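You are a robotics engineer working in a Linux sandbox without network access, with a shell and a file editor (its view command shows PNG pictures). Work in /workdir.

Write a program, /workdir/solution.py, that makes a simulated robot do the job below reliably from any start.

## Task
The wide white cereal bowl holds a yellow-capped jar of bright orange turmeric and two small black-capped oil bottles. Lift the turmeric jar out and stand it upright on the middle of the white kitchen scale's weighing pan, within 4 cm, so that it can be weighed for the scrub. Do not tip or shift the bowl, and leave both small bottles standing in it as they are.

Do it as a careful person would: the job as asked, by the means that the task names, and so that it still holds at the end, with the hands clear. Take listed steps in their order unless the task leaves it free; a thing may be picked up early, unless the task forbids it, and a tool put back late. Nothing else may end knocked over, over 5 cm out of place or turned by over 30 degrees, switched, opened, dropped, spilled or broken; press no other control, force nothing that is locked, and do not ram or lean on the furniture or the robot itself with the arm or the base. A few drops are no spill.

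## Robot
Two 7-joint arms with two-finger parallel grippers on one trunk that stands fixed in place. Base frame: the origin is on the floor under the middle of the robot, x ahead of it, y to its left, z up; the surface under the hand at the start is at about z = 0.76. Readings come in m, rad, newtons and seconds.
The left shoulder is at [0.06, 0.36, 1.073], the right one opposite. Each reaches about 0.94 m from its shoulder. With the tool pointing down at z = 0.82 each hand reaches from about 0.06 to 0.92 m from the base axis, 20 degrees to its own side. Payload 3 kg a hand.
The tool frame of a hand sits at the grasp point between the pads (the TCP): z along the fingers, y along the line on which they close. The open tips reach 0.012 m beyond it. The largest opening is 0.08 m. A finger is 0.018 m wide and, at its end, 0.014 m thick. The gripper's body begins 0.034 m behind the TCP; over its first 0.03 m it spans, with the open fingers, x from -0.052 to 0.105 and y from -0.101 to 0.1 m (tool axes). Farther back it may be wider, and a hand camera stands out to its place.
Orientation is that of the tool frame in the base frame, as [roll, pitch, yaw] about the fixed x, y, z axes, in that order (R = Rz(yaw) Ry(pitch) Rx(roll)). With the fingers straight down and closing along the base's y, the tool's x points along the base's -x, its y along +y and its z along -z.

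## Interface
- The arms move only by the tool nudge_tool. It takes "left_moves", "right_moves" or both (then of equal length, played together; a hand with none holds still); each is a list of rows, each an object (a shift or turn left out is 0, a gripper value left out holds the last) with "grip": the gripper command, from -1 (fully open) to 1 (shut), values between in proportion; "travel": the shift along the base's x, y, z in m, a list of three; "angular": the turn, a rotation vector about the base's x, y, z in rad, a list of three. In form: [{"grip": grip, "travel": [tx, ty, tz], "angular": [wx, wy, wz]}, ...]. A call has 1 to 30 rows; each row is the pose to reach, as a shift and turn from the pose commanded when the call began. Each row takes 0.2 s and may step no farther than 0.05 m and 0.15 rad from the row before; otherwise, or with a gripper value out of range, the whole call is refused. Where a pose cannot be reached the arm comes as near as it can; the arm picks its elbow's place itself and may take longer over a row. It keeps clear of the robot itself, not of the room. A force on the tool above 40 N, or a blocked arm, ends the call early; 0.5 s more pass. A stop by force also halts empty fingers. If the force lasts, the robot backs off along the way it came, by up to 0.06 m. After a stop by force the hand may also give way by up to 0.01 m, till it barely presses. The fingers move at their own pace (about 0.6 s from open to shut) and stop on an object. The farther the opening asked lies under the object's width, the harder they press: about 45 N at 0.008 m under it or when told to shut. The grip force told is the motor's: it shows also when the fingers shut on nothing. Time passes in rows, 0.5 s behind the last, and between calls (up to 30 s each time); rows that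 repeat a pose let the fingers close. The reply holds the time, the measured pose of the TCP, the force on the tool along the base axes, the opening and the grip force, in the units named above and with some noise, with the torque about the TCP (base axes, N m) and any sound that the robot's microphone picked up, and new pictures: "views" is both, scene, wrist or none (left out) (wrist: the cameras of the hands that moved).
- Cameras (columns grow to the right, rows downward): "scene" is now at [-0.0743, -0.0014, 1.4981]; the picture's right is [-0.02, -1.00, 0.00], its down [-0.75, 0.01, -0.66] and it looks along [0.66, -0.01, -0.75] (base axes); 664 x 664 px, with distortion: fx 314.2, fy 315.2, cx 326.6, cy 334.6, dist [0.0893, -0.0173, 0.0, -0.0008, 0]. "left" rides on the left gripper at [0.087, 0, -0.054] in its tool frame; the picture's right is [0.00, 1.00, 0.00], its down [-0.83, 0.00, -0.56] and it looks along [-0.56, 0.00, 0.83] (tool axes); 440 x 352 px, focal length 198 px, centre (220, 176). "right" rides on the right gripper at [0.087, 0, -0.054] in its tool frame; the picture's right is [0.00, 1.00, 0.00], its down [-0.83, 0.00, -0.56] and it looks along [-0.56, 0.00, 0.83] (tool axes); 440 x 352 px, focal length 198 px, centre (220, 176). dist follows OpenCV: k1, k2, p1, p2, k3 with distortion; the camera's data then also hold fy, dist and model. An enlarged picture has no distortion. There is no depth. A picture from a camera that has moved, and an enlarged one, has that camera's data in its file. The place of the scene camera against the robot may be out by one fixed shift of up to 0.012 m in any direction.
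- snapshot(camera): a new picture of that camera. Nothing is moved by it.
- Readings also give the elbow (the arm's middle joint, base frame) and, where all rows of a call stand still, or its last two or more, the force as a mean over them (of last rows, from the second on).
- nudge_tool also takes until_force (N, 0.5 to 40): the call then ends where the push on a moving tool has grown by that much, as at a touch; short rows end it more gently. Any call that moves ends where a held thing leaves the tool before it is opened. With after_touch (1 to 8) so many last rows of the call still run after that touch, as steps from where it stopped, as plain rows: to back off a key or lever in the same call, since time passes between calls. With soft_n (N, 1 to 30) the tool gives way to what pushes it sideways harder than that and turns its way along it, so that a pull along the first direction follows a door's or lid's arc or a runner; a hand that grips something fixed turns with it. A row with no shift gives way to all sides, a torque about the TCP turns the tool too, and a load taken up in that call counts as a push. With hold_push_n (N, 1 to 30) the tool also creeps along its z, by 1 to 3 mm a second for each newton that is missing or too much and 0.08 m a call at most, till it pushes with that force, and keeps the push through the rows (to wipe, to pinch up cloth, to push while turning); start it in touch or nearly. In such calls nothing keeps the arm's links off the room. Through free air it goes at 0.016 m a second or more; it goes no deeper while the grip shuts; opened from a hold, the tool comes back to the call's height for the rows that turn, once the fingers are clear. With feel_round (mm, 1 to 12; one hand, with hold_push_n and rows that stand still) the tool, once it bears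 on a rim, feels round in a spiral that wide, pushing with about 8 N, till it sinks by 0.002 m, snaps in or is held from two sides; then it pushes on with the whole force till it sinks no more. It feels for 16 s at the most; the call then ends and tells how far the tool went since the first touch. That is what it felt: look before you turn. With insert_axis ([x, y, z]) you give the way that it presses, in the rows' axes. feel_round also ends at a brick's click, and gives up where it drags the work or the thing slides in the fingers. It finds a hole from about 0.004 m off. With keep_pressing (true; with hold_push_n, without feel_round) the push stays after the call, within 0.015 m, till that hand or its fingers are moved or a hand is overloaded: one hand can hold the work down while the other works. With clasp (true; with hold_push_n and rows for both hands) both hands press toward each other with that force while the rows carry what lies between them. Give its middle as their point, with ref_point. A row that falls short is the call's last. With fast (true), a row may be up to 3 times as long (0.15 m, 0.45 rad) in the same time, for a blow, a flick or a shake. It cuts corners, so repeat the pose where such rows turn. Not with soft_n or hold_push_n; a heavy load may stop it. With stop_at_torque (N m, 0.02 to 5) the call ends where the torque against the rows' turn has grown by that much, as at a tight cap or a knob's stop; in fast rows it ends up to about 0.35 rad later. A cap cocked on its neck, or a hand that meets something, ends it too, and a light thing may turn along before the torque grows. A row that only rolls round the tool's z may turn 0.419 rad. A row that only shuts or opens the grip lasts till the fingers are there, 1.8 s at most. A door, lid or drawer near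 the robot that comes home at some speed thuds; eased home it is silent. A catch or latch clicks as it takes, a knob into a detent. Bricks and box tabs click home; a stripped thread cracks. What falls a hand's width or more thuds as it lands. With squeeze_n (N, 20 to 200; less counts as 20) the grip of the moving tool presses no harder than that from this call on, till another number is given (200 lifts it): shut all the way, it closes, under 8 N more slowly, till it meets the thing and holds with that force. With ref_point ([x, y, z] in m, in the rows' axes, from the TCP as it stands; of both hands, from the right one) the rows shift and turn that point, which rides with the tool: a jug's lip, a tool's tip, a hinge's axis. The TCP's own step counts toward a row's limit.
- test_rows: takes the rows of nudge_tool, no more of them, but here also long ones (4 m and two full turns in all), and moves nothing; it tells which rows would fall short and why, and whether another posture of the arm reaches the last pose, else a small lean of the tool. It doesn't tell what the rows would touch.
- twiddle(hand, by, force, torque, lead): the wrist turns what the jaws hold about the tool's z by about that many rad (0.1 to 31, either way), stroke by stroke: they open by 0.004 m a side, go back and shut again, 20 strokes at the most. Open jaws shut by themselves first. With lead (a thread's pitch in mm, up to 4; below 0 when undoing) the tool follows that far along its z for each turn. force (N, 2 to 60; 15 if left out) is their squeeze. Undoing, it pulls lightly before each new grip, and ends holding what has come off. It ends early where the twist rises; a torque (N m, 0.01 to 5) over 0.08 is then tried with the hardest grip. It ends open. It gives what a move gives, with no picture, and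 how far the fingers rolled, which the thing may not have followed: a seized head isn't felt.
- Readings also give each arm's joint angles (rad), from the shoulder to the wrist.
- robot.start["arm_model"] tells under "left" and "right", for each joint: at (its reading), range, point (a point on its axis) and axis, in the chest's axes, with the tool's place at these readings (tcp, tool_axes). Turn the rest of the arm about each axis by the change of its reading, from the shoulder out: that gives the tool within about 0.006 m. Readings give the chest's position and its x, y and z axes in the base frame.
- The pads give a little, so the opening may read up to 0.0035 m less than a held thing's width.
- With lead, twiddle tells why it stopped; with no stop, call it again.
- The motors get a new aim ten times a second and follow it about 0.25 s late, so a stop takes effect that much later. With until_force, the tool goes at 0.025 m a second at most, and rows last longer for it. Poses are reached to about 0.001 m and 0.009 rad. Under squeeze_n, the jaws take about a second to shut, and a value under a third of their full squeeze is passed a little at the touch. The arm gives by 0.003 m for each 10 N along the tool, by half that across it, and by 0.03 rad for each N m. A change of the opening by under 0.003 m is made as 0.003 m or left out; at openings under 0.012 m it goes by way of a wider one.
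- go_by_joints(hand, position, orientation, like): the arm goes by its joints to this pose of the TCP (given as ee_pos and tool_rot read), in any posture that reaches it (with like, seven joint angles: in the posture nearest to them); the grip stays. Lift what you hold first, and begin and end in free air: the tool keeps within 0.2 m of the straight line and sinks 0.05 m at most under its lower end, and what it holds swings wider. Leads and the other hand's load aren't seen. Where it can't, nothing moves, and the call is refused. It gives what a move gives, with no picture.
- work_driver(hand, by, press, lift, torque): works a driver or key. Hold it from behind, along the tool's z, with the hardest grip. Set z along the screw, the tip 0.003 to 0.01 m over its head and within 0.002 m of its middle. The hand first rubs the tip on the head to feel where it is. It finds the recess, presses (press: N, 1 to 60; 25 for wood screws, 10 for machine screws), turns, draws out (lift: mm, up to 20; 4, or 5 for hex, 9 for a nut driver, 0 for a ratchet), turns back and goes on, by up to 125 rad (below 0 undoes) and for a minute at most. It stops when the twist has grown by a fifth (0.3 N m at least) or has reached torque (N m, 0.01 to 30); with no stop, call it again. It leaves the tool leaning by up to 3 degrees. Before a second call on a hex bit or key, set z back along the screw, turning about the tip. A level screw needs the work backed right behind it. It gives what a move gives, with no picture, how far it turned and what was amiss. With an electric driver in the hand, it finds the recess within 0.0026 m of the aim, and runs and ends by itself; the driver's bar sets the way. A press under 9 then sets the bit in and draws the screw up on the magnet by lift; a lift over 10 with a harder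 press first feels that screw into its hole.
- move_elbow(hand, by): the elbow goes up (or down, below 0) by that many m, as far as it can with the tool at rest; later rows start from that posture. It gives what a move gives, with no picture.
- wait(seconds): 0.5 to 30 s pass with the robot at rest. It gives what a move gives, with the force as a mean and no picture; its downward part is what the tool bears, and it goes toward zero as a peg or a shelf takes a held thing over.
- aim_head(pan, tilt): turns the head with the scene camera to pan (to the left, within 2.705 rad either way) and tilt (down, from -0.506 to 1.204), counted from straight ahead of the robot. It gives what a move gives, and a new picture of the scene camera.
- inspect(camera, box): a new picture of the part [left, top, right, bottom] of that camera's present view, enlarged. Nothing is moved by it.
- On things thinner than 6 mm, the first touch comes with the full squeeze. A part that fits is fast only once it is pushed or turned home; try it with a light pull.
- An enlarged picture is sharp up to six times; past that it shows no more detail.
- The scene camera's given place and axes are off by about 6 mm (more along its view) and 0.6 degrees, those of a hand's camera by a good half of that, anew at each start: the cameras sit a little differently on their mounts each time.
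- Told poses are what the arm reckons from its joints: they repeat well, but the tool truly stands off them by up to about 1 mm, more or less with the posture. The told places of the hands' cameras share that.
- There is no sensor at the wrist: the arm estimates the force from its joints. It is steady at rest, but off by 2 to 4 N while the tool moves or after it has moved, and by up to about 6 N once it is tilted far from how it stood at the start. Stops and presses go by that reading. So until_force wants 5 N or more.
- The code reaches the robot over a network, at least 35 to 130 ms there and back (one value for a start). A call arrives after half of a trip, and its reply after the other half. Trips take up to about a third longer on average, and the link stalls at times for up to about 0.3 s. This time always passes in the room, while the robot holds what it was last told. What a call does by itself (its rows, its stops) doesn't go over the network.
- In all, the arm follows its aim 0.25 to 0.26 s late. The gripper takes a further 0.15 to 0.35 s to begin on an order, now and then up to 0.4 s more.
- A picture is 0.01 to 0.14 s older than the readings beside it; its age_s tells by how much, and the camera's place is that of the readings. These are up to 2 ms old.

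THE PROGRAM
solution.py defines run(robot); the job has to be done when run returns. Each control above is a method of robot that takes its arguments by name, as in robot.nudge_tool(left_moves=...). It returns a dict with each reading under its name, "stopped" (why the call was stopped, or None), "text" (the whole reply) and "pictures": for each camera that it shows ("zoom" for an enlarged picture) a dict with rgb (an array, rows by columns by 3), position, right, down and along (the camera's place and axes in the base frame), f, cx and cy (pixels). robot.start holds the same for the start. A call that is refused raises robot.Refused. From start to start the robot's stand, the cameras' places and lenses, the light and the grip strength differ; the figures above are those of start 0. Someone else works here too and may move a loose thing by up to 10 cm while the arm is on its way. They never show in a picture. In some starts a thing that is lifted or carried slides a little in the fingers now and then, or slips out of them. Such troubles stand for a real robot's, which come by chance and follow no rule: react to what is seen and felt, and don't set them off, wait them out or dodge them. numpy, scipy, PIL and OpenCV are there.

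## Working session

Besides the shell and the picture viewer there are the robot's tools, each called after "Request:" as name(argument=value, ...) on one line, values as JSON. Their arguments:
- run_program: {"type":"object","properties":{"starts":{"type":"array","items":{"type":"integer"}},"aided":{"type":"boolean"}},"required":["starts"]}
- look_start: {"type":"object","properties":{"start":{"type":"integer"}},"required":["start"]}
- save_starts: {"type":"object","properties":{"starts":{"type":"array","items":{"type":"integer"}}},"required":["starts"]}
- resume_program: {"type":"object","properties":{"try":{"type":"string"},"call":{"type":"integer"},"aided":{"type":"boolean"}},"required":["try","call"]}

Start 0 reads:
time_s: 0.0
left_ee_pos: [0.5473, 0.1741, 0.9964]
left_tool_rot: [3.141, 0.0, 3.141]
left_contact_force: [0.0, 0.0, 0.0]
left_moment: [0.0, 0.0, 0.0]
left_width: 0.0799
left_grasp_force: 0.1
left_joint angles: [0.267, 0.014, 0.098, 2.257, -0.002, 0.871, 0.365]
left_elbow: [0.1411, 0.3291, 1.3879]
right_ee_pos: [0.5897, -0.2585, 1.0677]
right_tool_rot: [-3.141, 0.0, -3.142]
right_contact_force: [0.0, 0.0, 0.0]
right_moment: [0.0, 0.0, 0.0]
right_width: 0.0799
right_grasp_force: 0.0
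right_joint angles: [0.106, -0.021, 0.084, 2.101, 0.002, 1.061, 0.188]
right_elbow: [0.1352, -0.3451, 1.3909]
chest position: [-0.0, 0.0001, 1.073]
chest axes: [[1.0, -0.0002, 0.0], [0.0002, 1.0, 0.0], [0.0, 0.0, 1.0]]
head pan, tilt: [-0.016, 0.855]
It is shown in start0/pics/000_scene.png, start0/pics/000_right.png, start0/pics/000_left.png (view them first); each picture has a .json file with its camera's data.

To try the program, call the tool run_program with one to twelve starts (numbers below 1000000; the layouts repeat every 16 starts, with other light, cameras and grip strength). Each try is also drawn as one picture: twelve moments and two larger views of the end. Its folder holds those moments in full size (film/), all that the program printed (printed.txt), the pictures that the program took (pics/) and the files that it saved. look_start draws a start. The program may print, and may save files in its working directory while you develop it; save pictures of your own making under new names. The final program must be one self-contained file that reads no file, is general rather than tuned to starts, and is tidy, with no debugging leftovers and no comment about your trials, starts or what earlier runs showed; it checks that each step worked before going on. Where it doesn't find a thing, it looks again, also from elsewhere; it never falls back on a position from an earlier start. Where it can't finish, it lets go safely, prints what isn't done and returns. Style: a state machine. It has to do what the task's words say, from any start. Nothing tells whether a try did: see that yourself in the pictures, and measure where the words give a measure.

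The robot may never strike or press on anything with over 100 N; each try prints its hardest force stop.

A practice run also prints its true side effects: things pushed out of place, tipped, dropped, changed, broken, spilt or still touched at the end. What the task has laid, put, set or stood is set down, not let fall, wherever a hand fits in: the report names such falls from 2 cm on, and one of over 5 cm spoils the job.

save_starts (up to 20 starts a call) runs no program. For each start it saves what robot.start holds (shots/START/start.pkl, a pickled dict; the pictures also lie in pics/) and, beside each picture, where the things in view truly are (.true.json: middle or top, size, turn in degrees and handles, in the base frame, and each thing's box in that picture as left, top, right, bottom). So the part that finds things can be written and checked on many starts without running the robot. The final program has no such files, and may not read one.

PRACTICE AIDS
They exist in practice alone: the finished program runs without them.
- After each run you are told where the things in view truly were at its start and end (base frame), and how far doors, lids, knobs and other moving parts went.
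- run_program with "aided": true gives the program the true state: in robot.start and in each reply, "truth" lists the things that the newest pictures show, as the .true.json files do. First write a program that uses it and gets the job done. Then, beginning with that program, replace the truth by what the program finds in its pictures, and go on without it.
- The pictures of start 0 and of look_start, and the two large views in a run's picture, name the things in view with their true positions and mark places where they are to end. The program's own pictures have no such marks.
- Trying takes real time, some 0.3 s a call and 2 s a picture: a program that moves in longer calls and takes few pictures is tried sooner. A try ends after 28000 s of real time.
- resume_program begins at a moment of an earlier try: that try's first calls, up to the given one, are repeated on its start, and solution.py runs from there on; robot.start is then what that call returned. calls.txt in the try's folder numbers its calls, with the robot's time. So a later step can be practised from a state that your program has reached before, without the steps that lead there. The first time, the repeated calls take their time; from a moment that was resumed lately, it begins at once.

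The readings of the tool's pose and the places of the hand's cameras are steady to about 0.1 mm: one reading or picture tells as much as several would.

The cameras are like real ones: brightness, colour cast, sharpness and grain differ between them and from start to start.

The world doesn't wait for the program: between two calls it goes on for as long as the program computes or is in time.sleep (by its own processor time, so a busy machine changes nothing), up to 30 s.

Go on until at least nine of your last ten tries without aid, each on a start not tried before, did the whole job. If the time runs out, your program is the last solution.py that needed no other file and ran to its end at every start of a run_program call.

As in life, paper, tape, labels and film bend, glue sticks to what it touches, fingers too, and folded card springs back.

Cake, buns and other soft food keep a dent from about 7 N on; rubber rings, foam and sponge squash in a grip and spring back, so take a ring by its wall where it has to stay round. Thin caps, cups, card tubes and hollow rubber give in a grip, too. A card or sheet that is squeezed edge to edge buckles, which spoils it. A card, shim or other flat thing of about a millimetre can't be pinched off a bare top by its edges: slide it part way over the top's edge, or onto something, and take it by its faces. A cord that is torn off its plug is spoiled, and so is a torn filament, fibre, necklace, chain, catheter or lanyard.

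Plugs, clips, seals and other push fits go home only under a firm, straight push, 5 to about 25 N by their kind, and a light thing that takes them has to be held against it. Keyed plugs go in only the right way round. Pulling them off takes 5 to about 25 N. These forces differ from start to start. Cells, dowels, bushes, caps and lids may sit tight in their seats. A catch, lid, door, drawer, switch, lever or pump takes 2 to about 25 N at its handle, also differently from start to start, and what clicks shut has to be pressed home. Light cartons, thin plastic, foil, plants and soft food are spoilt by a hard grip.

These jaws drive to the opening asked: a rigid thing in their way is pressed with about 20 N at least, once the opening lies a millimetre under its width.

```bash
cd /workdir; ls -laR . | head -50; cat start0/pics/*.json
```

```text
.:
total 16
drwxr-xr-x  4 agent agent 4096 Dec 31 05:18 .
drwxr-xr-x 22 root  root  4096 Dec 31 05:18 ..
drwxr-xr-x  2 agent agent 4096 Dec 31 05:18 pics
drwxr-xr-x  3 agent agent 4096 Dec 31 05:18 start0

./pics:
total 8
drwxr-xr-x 2 agent agent 4096 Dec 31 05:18 .
drwxr-xr-x 4 agent agent 4096 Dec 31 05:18 ..

./start0:
total 12
drwxr-xr-x 3 agent agent 4096 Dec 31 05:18 .
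drwxr-xr-x 4 agent agent 4096 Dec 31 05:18 ..
drwxr-xr-x 2 agent agent 4096 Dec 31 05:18 pics

./start0/pics:
total 1104
drwxr-xr-x 2 agent agent   4096 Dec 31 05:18 .
drwxr-xr-x 3 agent agent   4096 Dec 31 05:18 ..
-rw-r--r-- 1 agent agent    195 Jan  1  1970 000_left.json
-rw-r--r-- 1 agent agent 207560 Jan  1  1970 000_left.png
-rw-r--r-- 1 agent agent    193 Jan  1  1970 000_right.json
-rw-r--r-- 1 agent agent 237975 Jan  1  1970 000_right.png
-rw-r--r-- 1 agent agent    275 Jan  1  1970 000_scene.json
-rw-r--r-- 1 agent agent 656568 Jan  1  1970 000_scene.png
{"position": [0.4617, 0.1729, 1.0493], "right": [0.002, 1.0, 0.0007], "down": [0.8267, -0.0021, 0.5628], "along": [0.5628, -0.0005, -0.8267], "f": 198.1, "cx": 220.0, "cy": 176.0, "age_s": 0.045}{"position": [0.5024, -0.2586, 1.1221], "right": [0.0015, 1.0, 0.0011], "down": [0.8268, -0.0019, 0.5624], "along": [0.5624, 0.0, -0.8268], "f": 198.1, "cx": 220.0, "cy": 176.0, "age_s": 0.023}{"position": [-0.0743, -0.0014, 1.4981], "right": [-0.016, -0.9999, 0.0], "down": [-0.7545, 0.012, -0.6562], "along": [0.6561, -0.0105, -0.7546], "f": 314.2, "cx": 326.6, "cy": 334.6, "fy": 315.2, "dist": [0.0893, -0.0173, 0.0, -0.0008, 0], "model": "radial", "age_s": 0.043}
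```

View /workdir/start0/pics/000_scene.png

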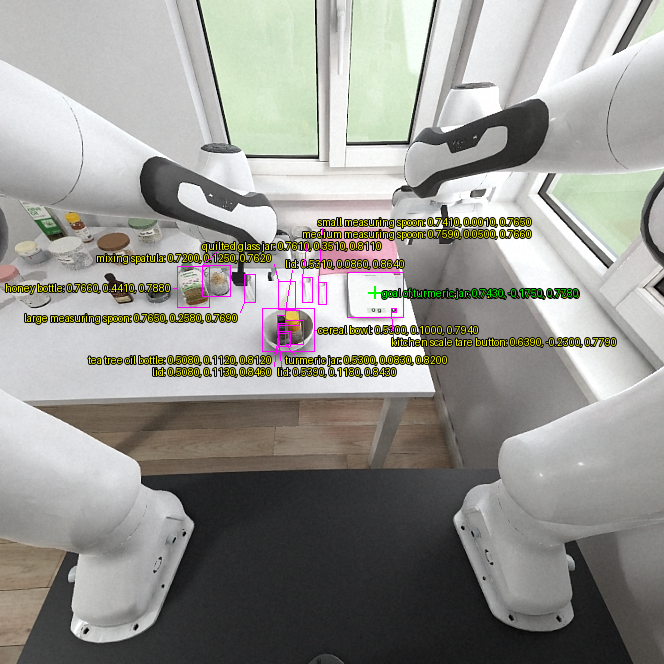

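View /workdir/start0/pics/000_right.png

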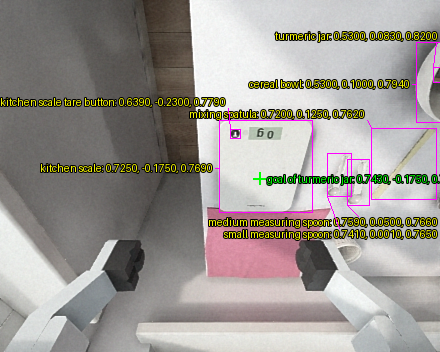

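View /workdir/start0/pics/000_left.png

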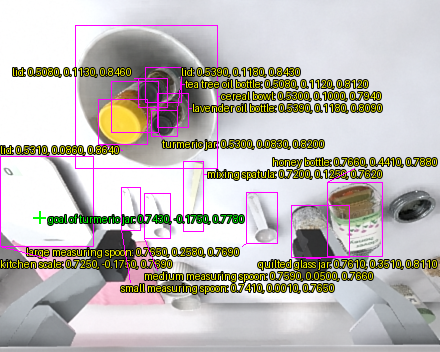

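Request:
save_starts(starts=[0,1,2,3,4,5,6,7,8,9,10,11,12,13,14,15])

```text
shots/0: start.pkl, pics/000_scene.true.json, pics/000_right.true.json, pics/000_left.true.json
shots/1: start.pkl, pics/000_scene.true.json, pics/000_right.true.json, pics/000_left.true.json
shots/2: start.pkl, pics/000_scene.true.json, pics/000_right.true.json, pics/000_left.true.json
shots/3: start.pkl, pics/000_scene.true.json, pics/000_right.true.json, pics/000_left.true.json
shots/4: start.pkl, pics/000_scene.true.json, pics/000_right.true.json, pics/000_left.true.json
shots/5: start.pkl, pics/000_scene.true.json, pics/000_right.true.json, pics/000_left.true.json
shots/6: start.pkl, pics/000_scene.true.json, pics/000_right.true.json, pics/000_left.true.json
shots/7: start.pkl, pics/000_scene.true.json, pics/000_right.true.json, pics/000_left.true.json
shots/8: start.pkl, pics/000_scene.true.json, pics/000_right.true.json, pics/000_left.true.json
shots/9: start.pkl, pics/000_scene.true.json, pics/000_right.true.json, pics/000_left.true.json
shots/10: start.pkl, pics/000_scene.true.json, pics/000_right.true.json, pics/000_left.true.json
shots/11: start.pkl, pics/000_scene.true.json, pics/000_right.true.json, pics/000_left.true.json
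shots/12: start.pkl, pics/000_scene.true.json, pics/000_right.true.json, pics/000_left.true.json
shots/13: start.pkl, pics/000_scene.true.json, pics/000_right.true.json, pics/000_left.true.json
shots/14: start.pkl, pics/000_scene.true.json, pics/000_right.true.json, pics/000_left.true.json
shots/15: start.pkl, pics/000_scene.true.json, pics/000_right.true.json, pics/000_left.true.json
```

```bash
cd /workdir; ls -R shots/0; cat shots/0/pics/000_scene.true.json; echo; python3 -c "
import pickle
d=pickle.load(open('shots/0/start.pkl','rb'))
for k,v in d.items():
    if k=='pictures':
        for c,p in v.items():
            print(c,{a:(b.shape if hasattr(b,'shape') else b) for a,b in p.items()})
    else: print(k,repr(v))
"; nproc; free -g; python3 -c "import cv2,scipy,numpy,sys;print(cv2.__version__,scipy.__version__,numpy.__version__,sys.version)"; pip list 2>/dev/null
```

```text
shots/0:
pics
start.pkl

shots/0/pics:
000_left.json
000_left.png
000_left.true.json
000_right.json
000_right.png
000_right.true.json
000_scene.json
000_scene.png
000_scene.true.json
{"time_s": 0.0, "things": [{"name": "turmeric jar", "centre": [0.53, 0.083, 0.82], "size": [0.043, 0.043, 0.1], "yaw": -90.0, "tilt": 3, "foot_top_z": [0.769, 0.871], "box": [285, 320, 303, 344]}, {"name": "kitchen scale pan", "top": [0.743, -0.175, 0.778], "size": [0.146, 0.14], "yaw": -90.0}, {"name": "cereal bowl", "centre": [0.53, 0.1, 0.794], "size": [0.15, 0.148, 0.068], "yaw": -90.0, "tilt": 0, "foot_top_z": [0.76, 0.828], "box": [262, 308, 314, 351]}, {"name": "lavender oil bottle", "centre": [0.539, 0.118, 0.809], "size": [0.032, 0.032, 0.08], "yaw": -87.0, "tilt": 1, "foot_top_z": [0.769, 0.849]}, {"name": "tea tree oil bottle", "centre": [0.508, 0.112, 0.812], "size": [0.032, 0.032, 0.08], "yaw": -95.0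, "tilt": 1, "foot_top_z": [0.771, 0.852], "box": [278, 331, 290, 346]}, {"name": "lid", "centre": [0.531, 0.086, 0.864], "size": [0.039, 0.039, 0.018], "yaw": -90.0, "tilt": 3, "foot_top_z": [0.854, 0.874], "box": [285, 310, 299, 325]}, {"name": "lid", "centre": [0.539, 0.118, 0.843], "size": [0.024, 0.024, 0.018], "yaw": -87.0, "tilt": 1, "foot_top_z": [0.834, 0.853], "box": [277, 315, 285, 325]}, {"name": "lid", "centre": [0.508, 0.113, 0.846], "size": [0.024, 0.024, 0.018], "yaw": -95.0, "tilt": 1, "foot_top_z": [0.837, 0.855], "box": [278, 323, 287, 333]}, {"name": "mixing spatula", "centre": [0.72, 0.125, 0.762], "size": [0.175, 0.021, 0.005], "yaw": -12.0, "tilt": 0, "foot_top_z": [0.76, 0.765], "box": [278, 281, 295, 309]}, {"name": "kitchen scale tare button", "centre": [0.639, -0.23, 0.779], "handles": [[0.639, -0.23, 0.781]], "moves": "slides", "axis": [0.0, 0.0, -1.0], "now": -0.0, "shut_open": [0.0, 0.002], "box": [391, 308, 396, 312]}, {"name": "large measuring spoon", "centre": [0.765, 0.258, 0.769], "size": [0.134, 0.046, 0.018], "yaw": 20.0, "tilt": 0, "foot_top_z": [0.76, 0.777], "box": [244, 274, 255, 302]}, {"name": "kitchen scale", "centre": [0.725, -0.175, 0.769], "size": [0.17, 0.22, 0.018], "yaw": -90.0, "tilt": 0, "foot_top_z": [0.76, 0.778], "box": [347, 272, 403, 317]}, {"name": "quilted glass jar", "centre": [0.761, 0.351, 0.811], "size": [0.066, 0.066, 0.101], "yaw": -90.0, "tilt": 0, "foot_top_z": [0.76, 0.861], "box": [202, 265, 230, 296]}, {"name": "medium measuring spoon", "centre": [0.759, 0.05, 0.766], "size": [0.116, 0.033, 0.012], "yaw": 7.0, "tilt": 0, "foot_top_z": [0.76, 0.772], "box": [302, 277, 312, 302]}, {"name": "small measuring spoon", "centre": [0.741, 0.001, 0.765], "size": [0.106, 0.027, 0.01], "yaw": -2.0, "tilt": 0, "foot_top_z":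 [0.76, 0.77], "box": [318, 282, 326, 304]}, {"name": "honey bottle", "centre": [0.766, 0.441, 0.788], "size": [0.076, 0.056, 0.178], "yaw": -66.0, "tilt": 90, "foot_top_z": [0.76, 0.816], "box": [177, 266, 209, 307]}]}
stopped None
text 'time_s: 0.0\nleft_ee_pos: [0.5473, 0.1741, 0.9964]\nleft_tool_rot: [3.141, 0.0, 3.141]\nleft_contact_force: [0.0, 0.0, 0.0]\nleft_moment: [0.0, 0.0, 0.0]\nleft_width: 0.0799\nleft_grasp_force: 0.1\nleft_joint angles: [0.267, 0.014, 0.098, 2.257, -0.002, 0.871, 0.365]\nleft_elbow: [0.1411, 0.3291, 1.3879]\nright_ee_pos: [0.5897, -0.2585, 1.0677]\nright_tool_rot: [-3.141, 0.0, -3.142]\nright_contact_force: [0.0, 0.0, 0.0]\nright_moment: [0.0, 0.0, 0.0]\nright_width: 0.0799\nright_grasp_force: 0.0\nright_joint angles: [0.106, -0.021, 0.084, 2.101, 0.002, 1.061, 0.188]\nright_elbow: [0.1352, -0.3451, 1.3909]\nchest position: [-0.0, 0.0001, 1.073]\nchest axes: [[1.0, -0.0002, 0.0], [0.0002, 1.0, 0.0], [0.0, 0.0, 1.0]]\nhead pan, tilt: [-0.016, 0.855]'
time_s 0.0
left_ee_pos [0.5473, 0.1741, 0.9964]
left_tool_rot [3.141, 0.0, 3.141]
left_contact_force [0.0, 0.0, 0.0]
left_moment [0.0, 0.0, 0.0]
left_width 0.0799
left_grasp_force 0.1
left_joint angles [0.267, 0.014, 0.098, 2.257, -0.002, 0.871, 0.365]
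left_elbow [0.1411, 0.3291, 1.3879]
right_ee_pos [0.5897, -0.2585, 1.0677]
right_tool_rot [-3.141, 0.0, -3.142]
right_contact_force [0.0, 0.0, 0.0]
right_moment [0.0, 0.0, 0.0]
right_width 0.0799
right_grasp_force 0.0
right_joint angles [0.106, -0.021, 0.084, 2.101, 0.002, 1.061, 0.188]
right_elbow [0.1352, -0.3451, 1.3909]
chest position [-0.0, 0.0001, 1.073]
chest axes [[1.0, -0.0002, 0.0], [0.0002, 1.0, 0.0], [0.0, 0.0, 1.0]]
head pan, tilt [-0.016, 0.855]
scene {'position': (3,), 'right': (3,), 'down': (3,), 'along': (3,), 'f': 314.2, 'cx': 326.6, 'cy': 334.6, 'fy': 315.2, 'dist': (5,), 'model': 'radial', 'age_s': 0.043, 'rgb': (664, 664, 3)}
right {'position': (3,), 'right': (3,), 'down': (3,), 'along': (3,), 'f': 198.1, 'cx': 220.0, 'cy': 176.0, 'age_s': 0.023, 'rgb': (352, 440, 3)}
left {'position': (3,), 'right': (3,), 'down': (3,), 'along': (3,), 'f': 198.1, 'cx': 220.0, 'cy': 176.0, 'age_s': 0.045, 'rgb': (352, 440, 3)}
arm_model {'left': {'at': [0.26651, 0.01379, 0.09791, 2.25741, -0.00192, 0.8704, 0.36512], 'range': [[-2.86234, 2.86234], [-1.72788, 1.72788], [-2.86234, 2.86234], [0.10472, 3.03687], [-2.86234, 2.86234], [-0.57596, 3.12414], [-3.64774, 2.07694]], 'point': [[0.06, 0.36, 0.0], [0.06, 0.36, 0.0], [0.0642, 0.3589, 0.316], [0.1413, 0.3295, 0.3148], [0.4652, 0.2056, 0.1304], [0.4652, 0.2056, 0.1304], [0.5474, 0.1742, 0.0234]], 'axis': [[0.0, 0.0, -1.0], [0.2633, 0.9647, 0.0], [-0.0133, 0.0036, -0.9999], [0.3564, 0.9343, -0.0013], [-0.7141, 0.2733, 0.6445], [0.3575, 0.9339, 0.0001], [-0.0001, -0.0001, 1.0]], 'slides': [False, False, False, False, False, False, False], 'tcp': [0.5474, 0.1742, -0.0766], 'tool_axes': [[-1.0, 0.0005, -0.0001], [0.0005, 1.0, 0.0001], [0.0001, 0.0001, -1.0]]}, 'right': {'at': [0.10559, -0.02007, 0.08308, 2.10138, 0.00244, 1.06046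, 0.1878], 'range': [[-2.86234, 2.86234], [-1.72788, 1.72788], [-2.86234, 2.86234], [0.10472, 3.03687], [-2.86234, 2.86234], [-0.57596, 3.12414], [-3.64774, 2.07694]], 'point': [[0.06, -0.36, 0.0], [0.06, -0.36, 0.0], [0.0537, -0.3607, 0.3159], [0.1347, -0.3452, 0.3176], [0.5034, -0.275, 0.2019], [0.5034, -0.275, 0.2019], [0.5898, -0.2585, 0.0949]], 'axis': [[0.0, 0.0, 1.0], [-0.1054, 0.9944, 0.0], [-0.02, -0.0021, 0.9998], [-0.1876, 0.9822, -0.0017], [0.8572, 0.1629, -0.4886], [-0.1864, 0.9825, 0.0005], [-0.0002, 0.0005, -1.0]], 'slides': [False, False, False, False, False, False, False], 'tcp': [0.5898, -0.2584, -0.0051], 'tool_axes': [[-1.0, 0.0003, 0.0002], [0.0003, 1.0, 0.0005], [-0.0002, 0.0005, -1.0]]}}
2
               total        used        free      shared  buff/cache   available
Mem:               3           0           3           0           0           3
Swap:              0           0           0
4.12.0 1.16.1 2.3.5 3.13.15 (main, Aug  5 2026, 12:25:43) [GCC 15.3.0]
```

```bash
cd /workdir; mkdir -p dev; python3 -c "
import pickle,cv2,numpy as np
for cam in ['scene','left','right']:
    ims=[]
    for s in range(16):
        d=pickle.load(open(f'shots/{s}/start.pkl','rb'))
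        im=d['pictures'][cam]['rgb'][...,::-1].copy()
        if cam=='scene': im=im[120:470,80:580].copy()
        cv2.putText(im,str(s),(5,25),0,0.9,(0,0,255),2)
        ims.append(im)
    cv2.imwrite(f'dev/all_{cam}.png',np.vstack([np.hstack(ims[i*4:i*4+4]) for i in range(4)]))
"
```

```text
(no output)
```

View /workdir/dev/all_scene.png

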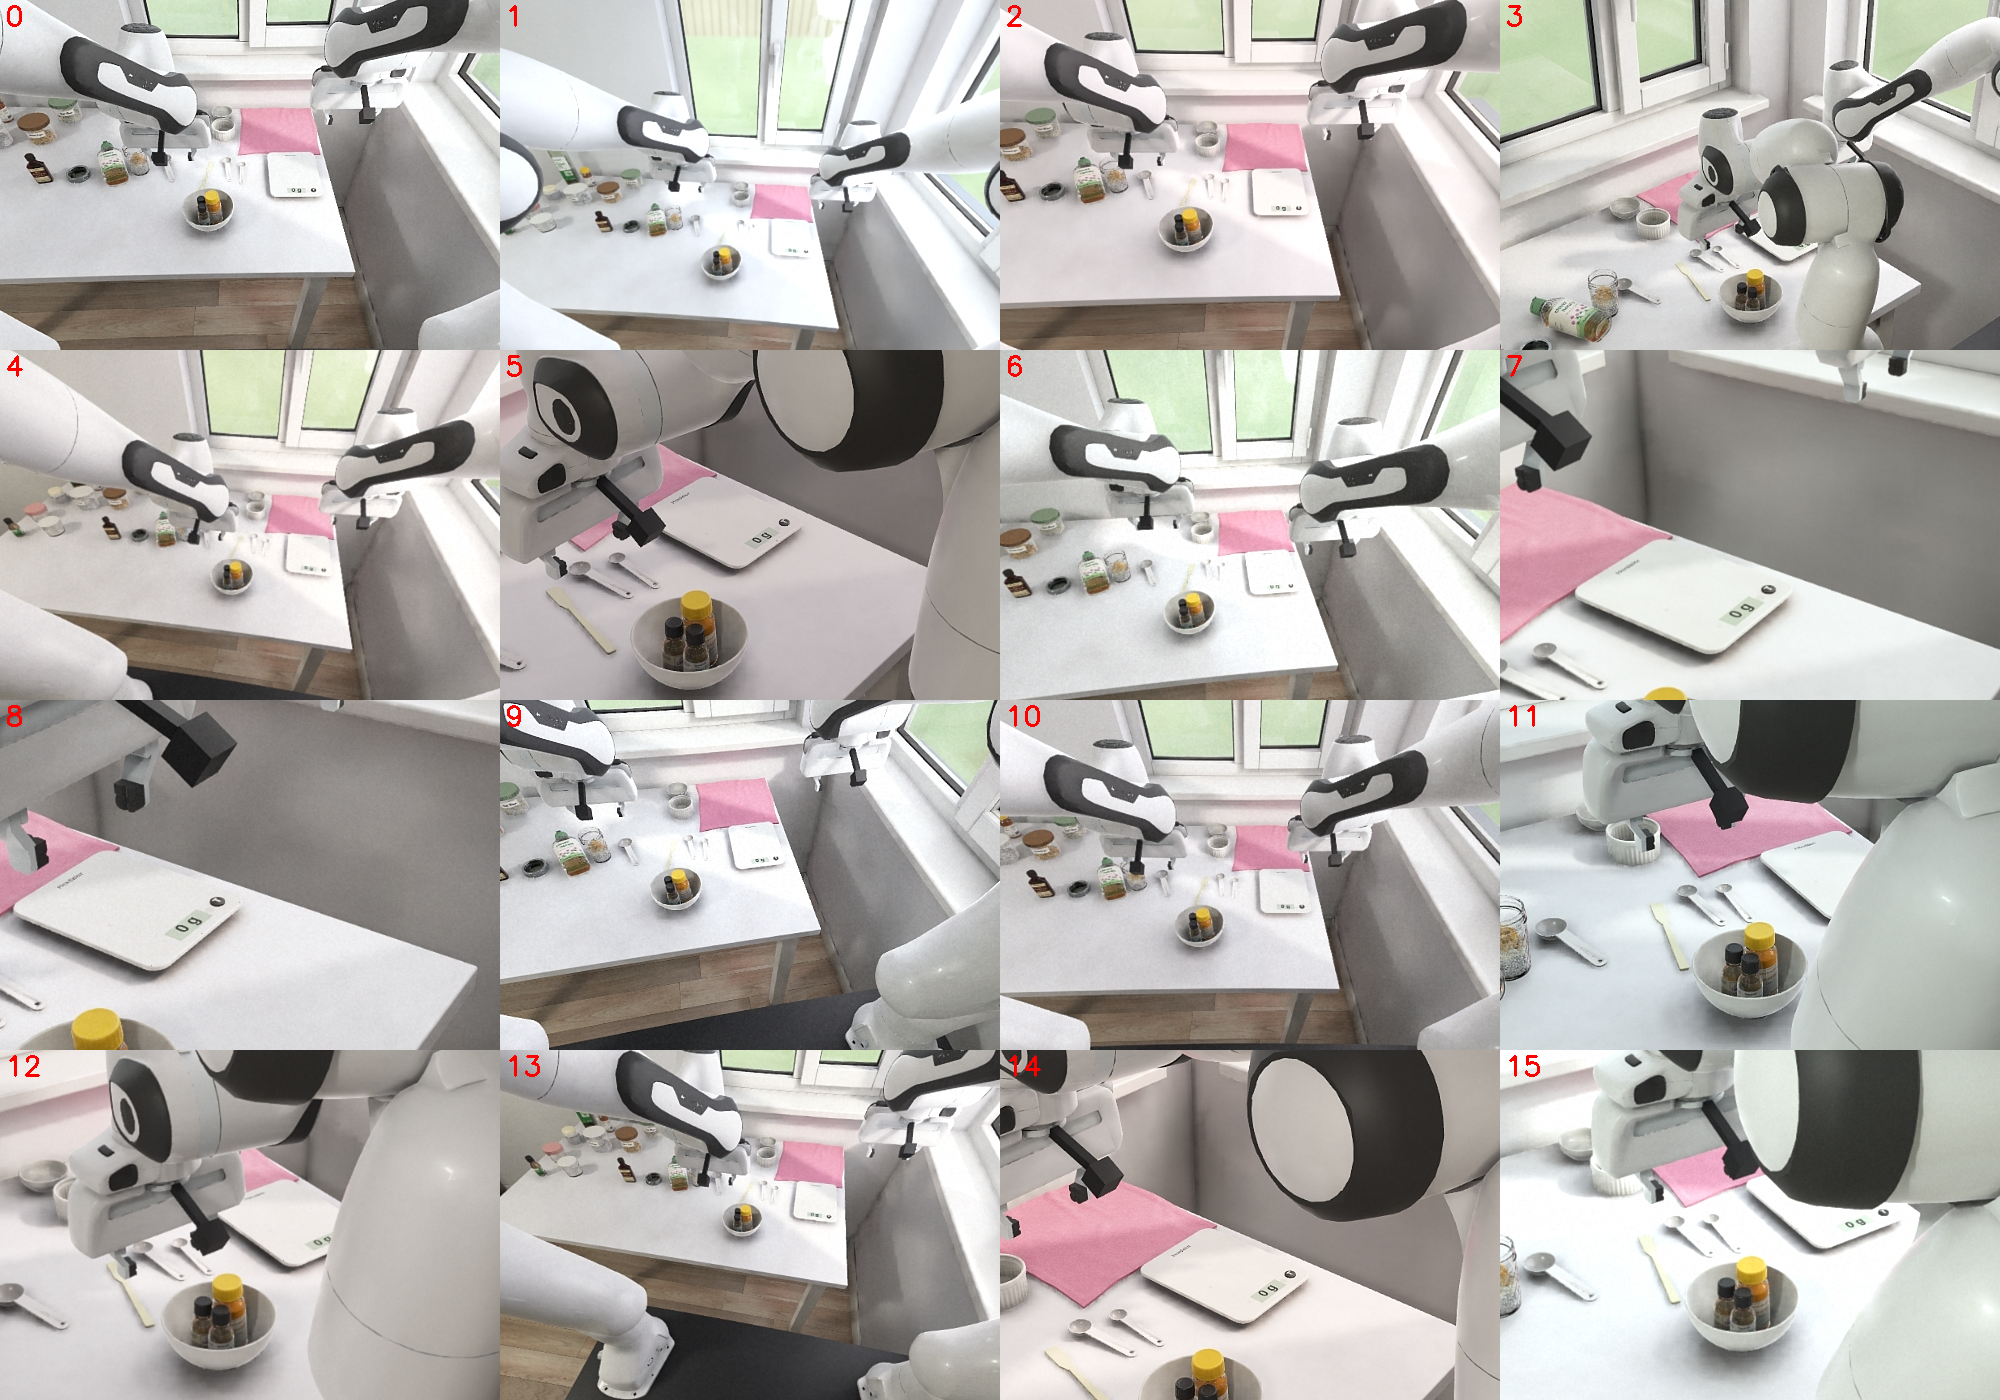

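View /workdir/dev/all_left.png

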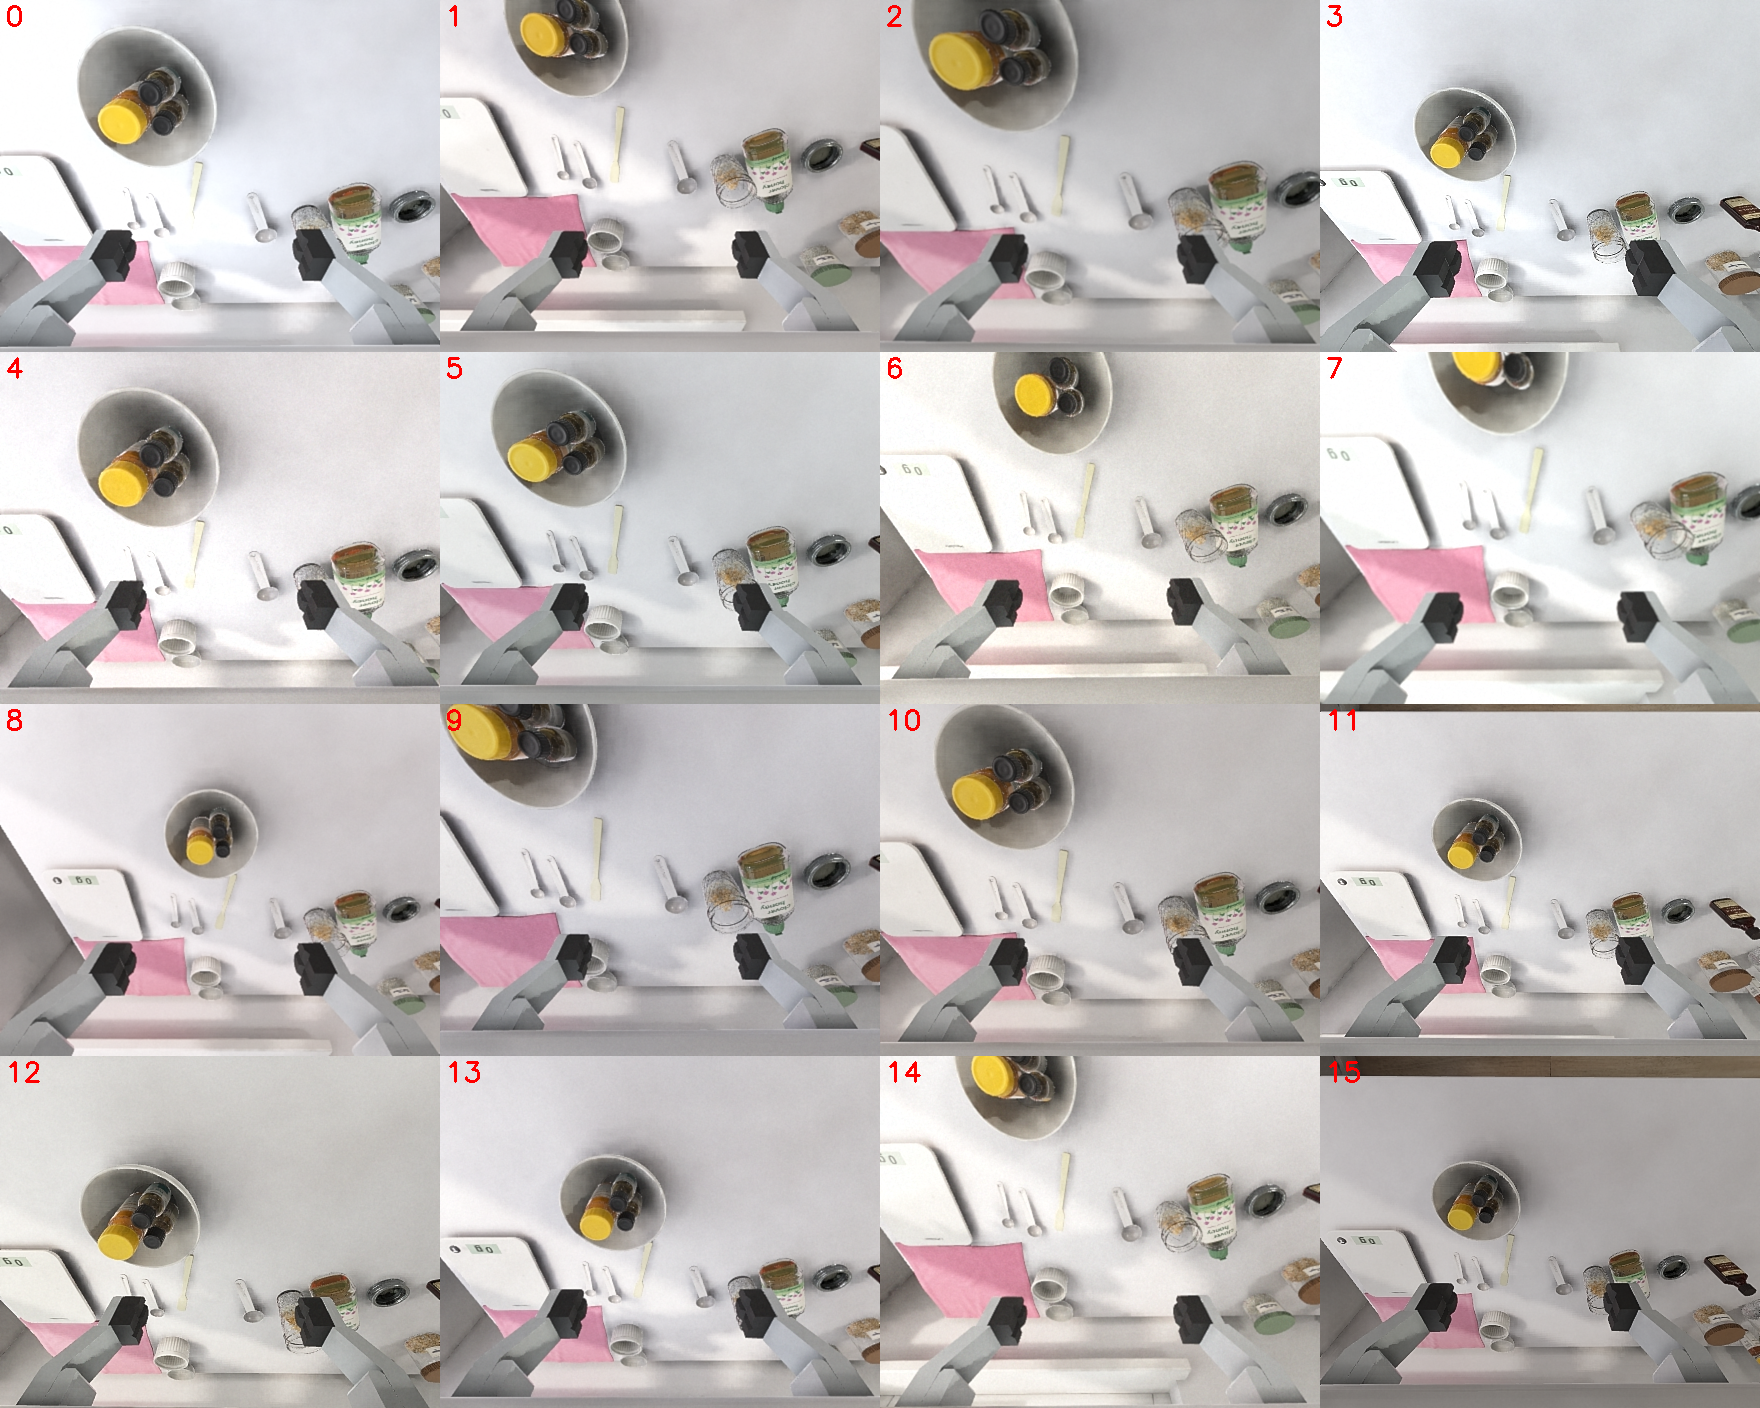

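View /workdir/dev/all_right.png

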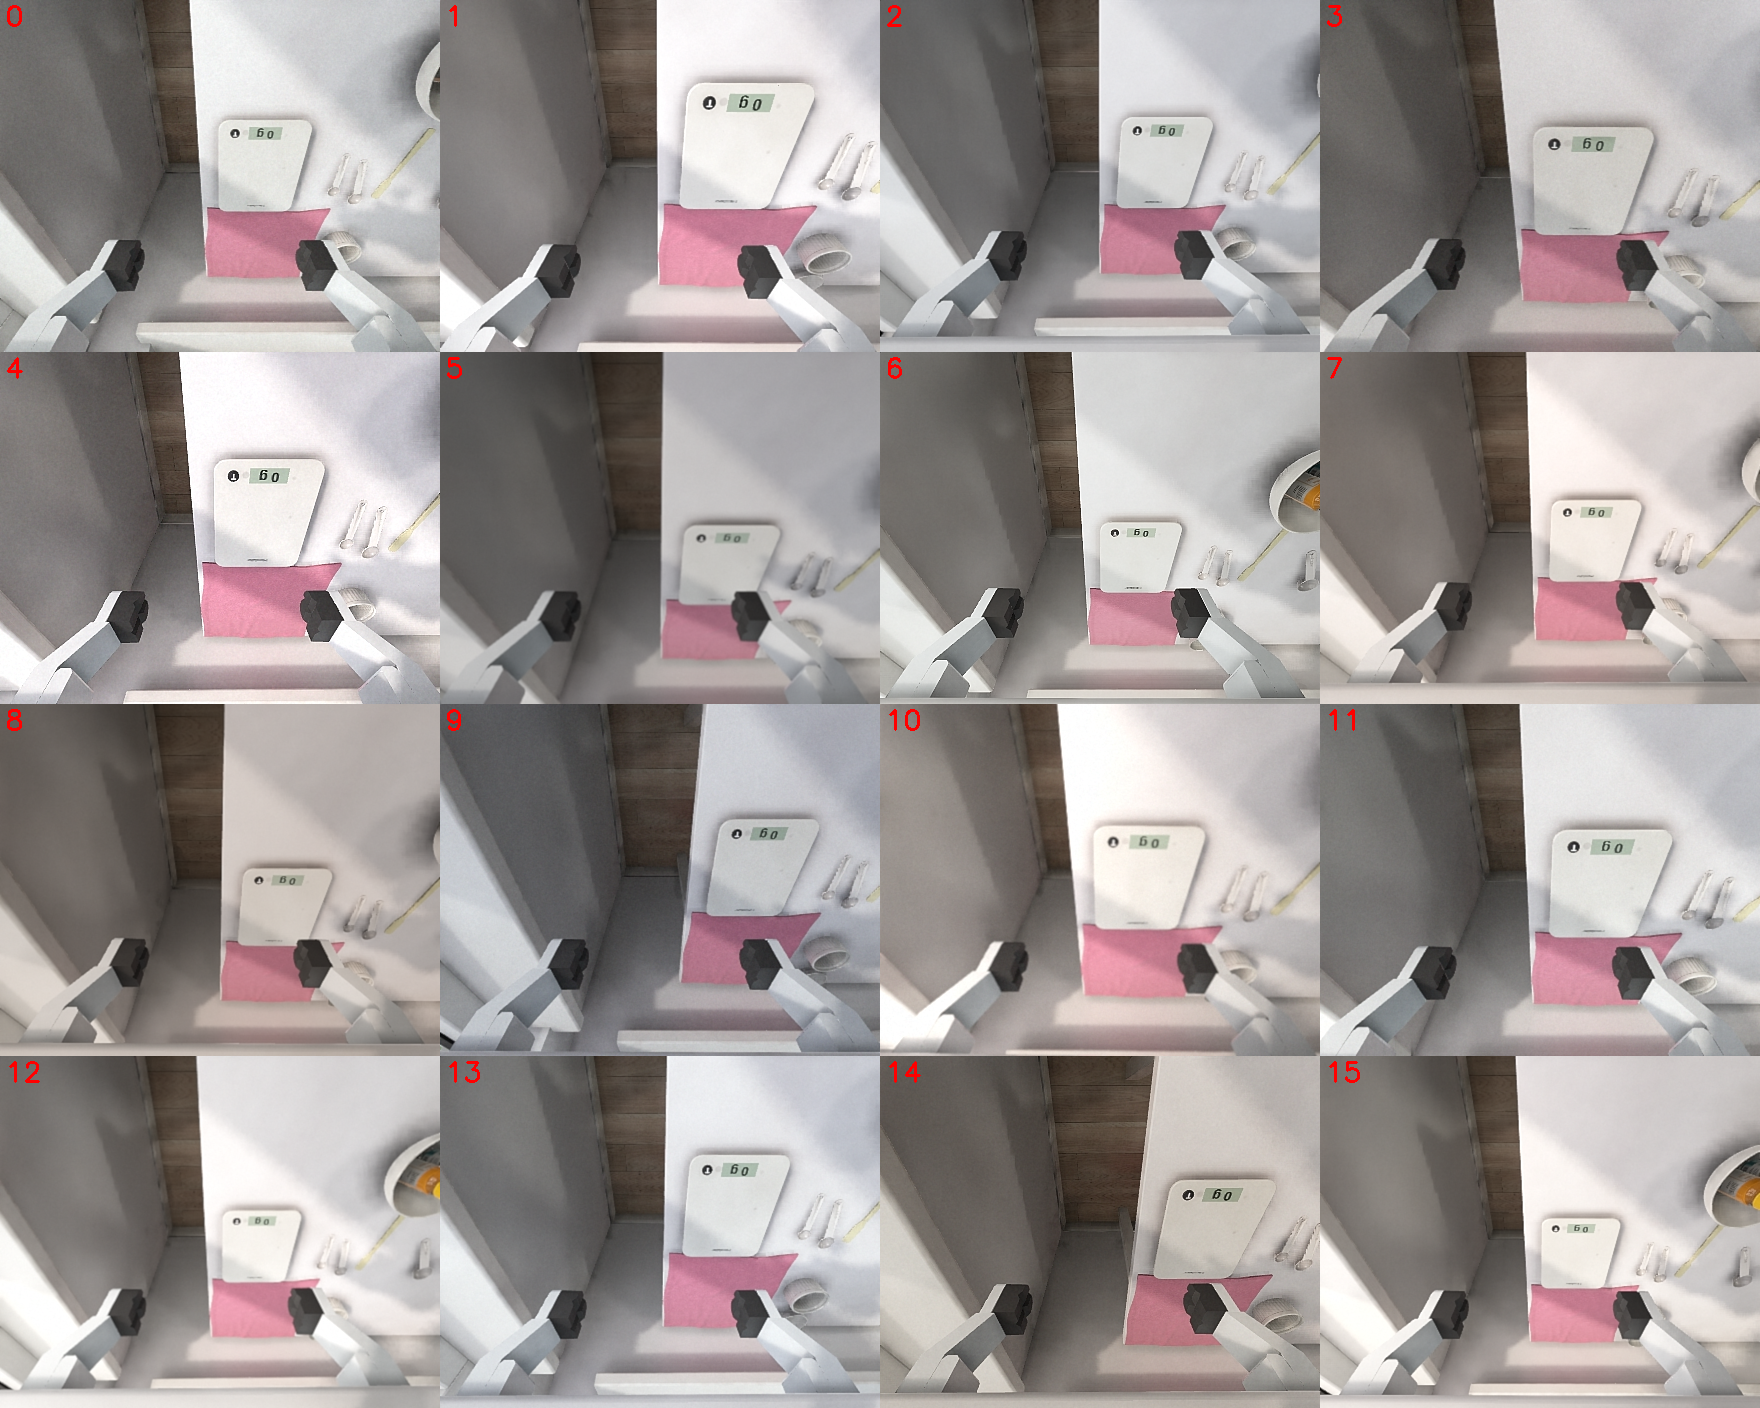

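```bash
cd /workdir; cat > dev/tr.py <<'E'
import pickle,json,sys
for s in map(int,sys.argv[1:]):
    d=pickle.load(open(f'shots/{s}/start.pkl','rb'))
    print('==',s,d['left_ee_pos'],d['right_ee_pos'],d['left_tool_rot'],d['head pan, tilt'],d['pictures']['scene']['position'],d['pictures']['scene']['f'],d['pictures']['left']['f'],d['chest position'])
    seen=set()
    for c in ['scene','left','right']:
        for t in json.load(open(f'shots/{s}/pics/000_{c}.true.json'))['things']:
            k=(t['name'],str(t.get('centre')))
            if k in seen: continue
            seen.add(k)
            if any(w in t['name'] for w in ['turm','scale','bowl','oil','lid']) and 'button' not in t['name']:
                print('  ',t['name'],t.get('centre',t.get('top')),t.get('size'),t.get('yaw'),t.get('tilt'),t.get('foot_top_z'))
E
python3 dev/tr.py $(seq 0 15)
```

```text
== 0 [0.5473, 0.1741, 0.9964] [0.5897, -0.2585, 1.0677] [3.141, 0.0, 3.141] [-0.016, 0.855] [-7.4300e-02 -1.4000e-03  1.4981e+00] 314.2 198.1 [-0.0, 0.0001, 1.073]
   turmeric jar [0.53, 0.083, 0.82] [0.043, 0.043, 0.1] -90.0 3 [0.769, 0.871]
   kitchen scale pan [0.743, -0.175, 0.778] [0.146, 0.14] -90.0 None None
   cereal bowl [0.53, 0.1, 0.794] [0.15, 0.148, 0.068] -90.0 0 [0.76, 0.828]
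   lavender oil bottle [0.539, 0.118, 0.809] [0.032, 0.032, 0.08] -87.0 1 [0.769, 0.849]
   tea tree oil bottle [0.508, 0.112, 0.812] [0.032, 0.032, 0.08] -95.0 1 [0.771, 0.852]
   lid [0.531, 0.086, 0.864] [0.039, 0.039, 0.018] -90.0 3 [0.854, 0.874]
   lid [0.539, 0.118, 0.843] [0.024, 0.024, 0.018] -87.0 1 [0.834, 0.853]
   lid [0.508, 0.113, 0.846] [0.024, 0.024, 0.018] -95.0 1 [0.837, 0.855]
   kitchen scale [0.725, -0.175, 0.769] [0.17, 0.22, 0.018] -90.0 0 [0.76, 0.778]
== 1 [0.5744, 0.264, 1.073] [0.6064, -0.2461, 1.0053] [3.141, 0.0, 3.14] [0.077, 0.712] [-0.0663  0.0075  1.5115] 234.9 198.1 [-0.0, -0.0, 1.0729]
   turmeric jar [0.48, 0.133, 0.82] [0.043, 0.043, 0.1] -90.0 3 [0.769, 0.871]
   kitchen scale pan [0.693, -0.125, 0.778] [0.146, 0.14] -90.0 None None
   cereal bowl [0.48, 0.15, 0.794] [0.15, 0.148, 0.068] -90.0 0 [0.76, 0.828]
   lavender oil bottle [0.489, 0.168, 0.809] [0.032, 0.032, 0.08] -87.0 1 [0.769, 0.849]
   tea tree oil bottle [0.458, 0.162, 0.812] [0.032, 0.032, 0.08] -95.0 1 [0.771, 0.852]
   lid [0.481, 0.136, 0.864] [0.039, 0.039, 0.018] -90.0 3 [0.854, 0.874]
   lid [0.489, 0.168, 0.843] [0.024, 0.024, 0.018] -87.0 1 [0.834, 0.853]
   kitchen scale [0.675, -0.125, 0.769] [0.17, 0.22, 0.018] -90.0 0 [0.76, 0.778]
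   lid [0.458, 0.163, 0.846] [0.024, 0.024, 0.018] -95.0 1 [0.837, 0.855]
== 2 [0.6036, 0.2465, 0.9903] [0.5894, -0.2511, 1.0738] [-3.142, 0.0, 3.14] [-0.016, 0.805] [-0.0712 -0.0016  1.5026] 330.4 198.1 [0.0, -0.0002, 1.0732]
   turmeric jar [0.53, 0.133, 0.82] [0.043, 0.043, 0.1] -90.0 3 [0.769, 0.871]
   kitchen scale pan [0.743, -0.125, 0.778] [0.146, 0.14] -90.0 None None
   cereal bowl [0.53, 0.15, 0.794] [0.15, 0.148, 0.068] -90.0 0 [0.76, 0.828]
   lavender oil bottle [0.539, 0.168, 0.809] [0.032, 0.032, 0.08] -87.0 1 [0.769, 0.849]
   tea tree oil bottle [0.508, 0.162, 0.812] [0.032, 0.032, 0.08] -95.0 1 [0.771, 0.852]
   lid [0.539, 0.168, 0.843] [0.024, 0.024, 0.018] -87.0 1 [0.834, 0.853]
   lid [0.531, 0.136, 0.864] [0.039, 0.039, 0.018] -90.0 3 [0.854, 0.874]
   lid [0.508, 0.163, 0.846] [0.024, 0.024, 0.018] -95.0 1 [0.837, 0.855]
   kitchen scale [0.725, -0.125, 0.769] [0.17, 0.22, 0.018] -90.0 0 [0.76, 0.778]Traceback (most recent call last):
  File "/workdir/dev/tr.py", line 4, in <module>
    print('==',s,d['left_ee_pos'],d['right_ee_pos'],d['left_tool_rot'],d['head pan, tilt'],d['pictures']['scene']['position'],d['pictures']['scene']['f'],d['pictures']['left']['f'],d['chest position'])
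                                                                       ~^^^^^^^^^^^^^^^^^^
KeyError: 'head pan, tilt'
```

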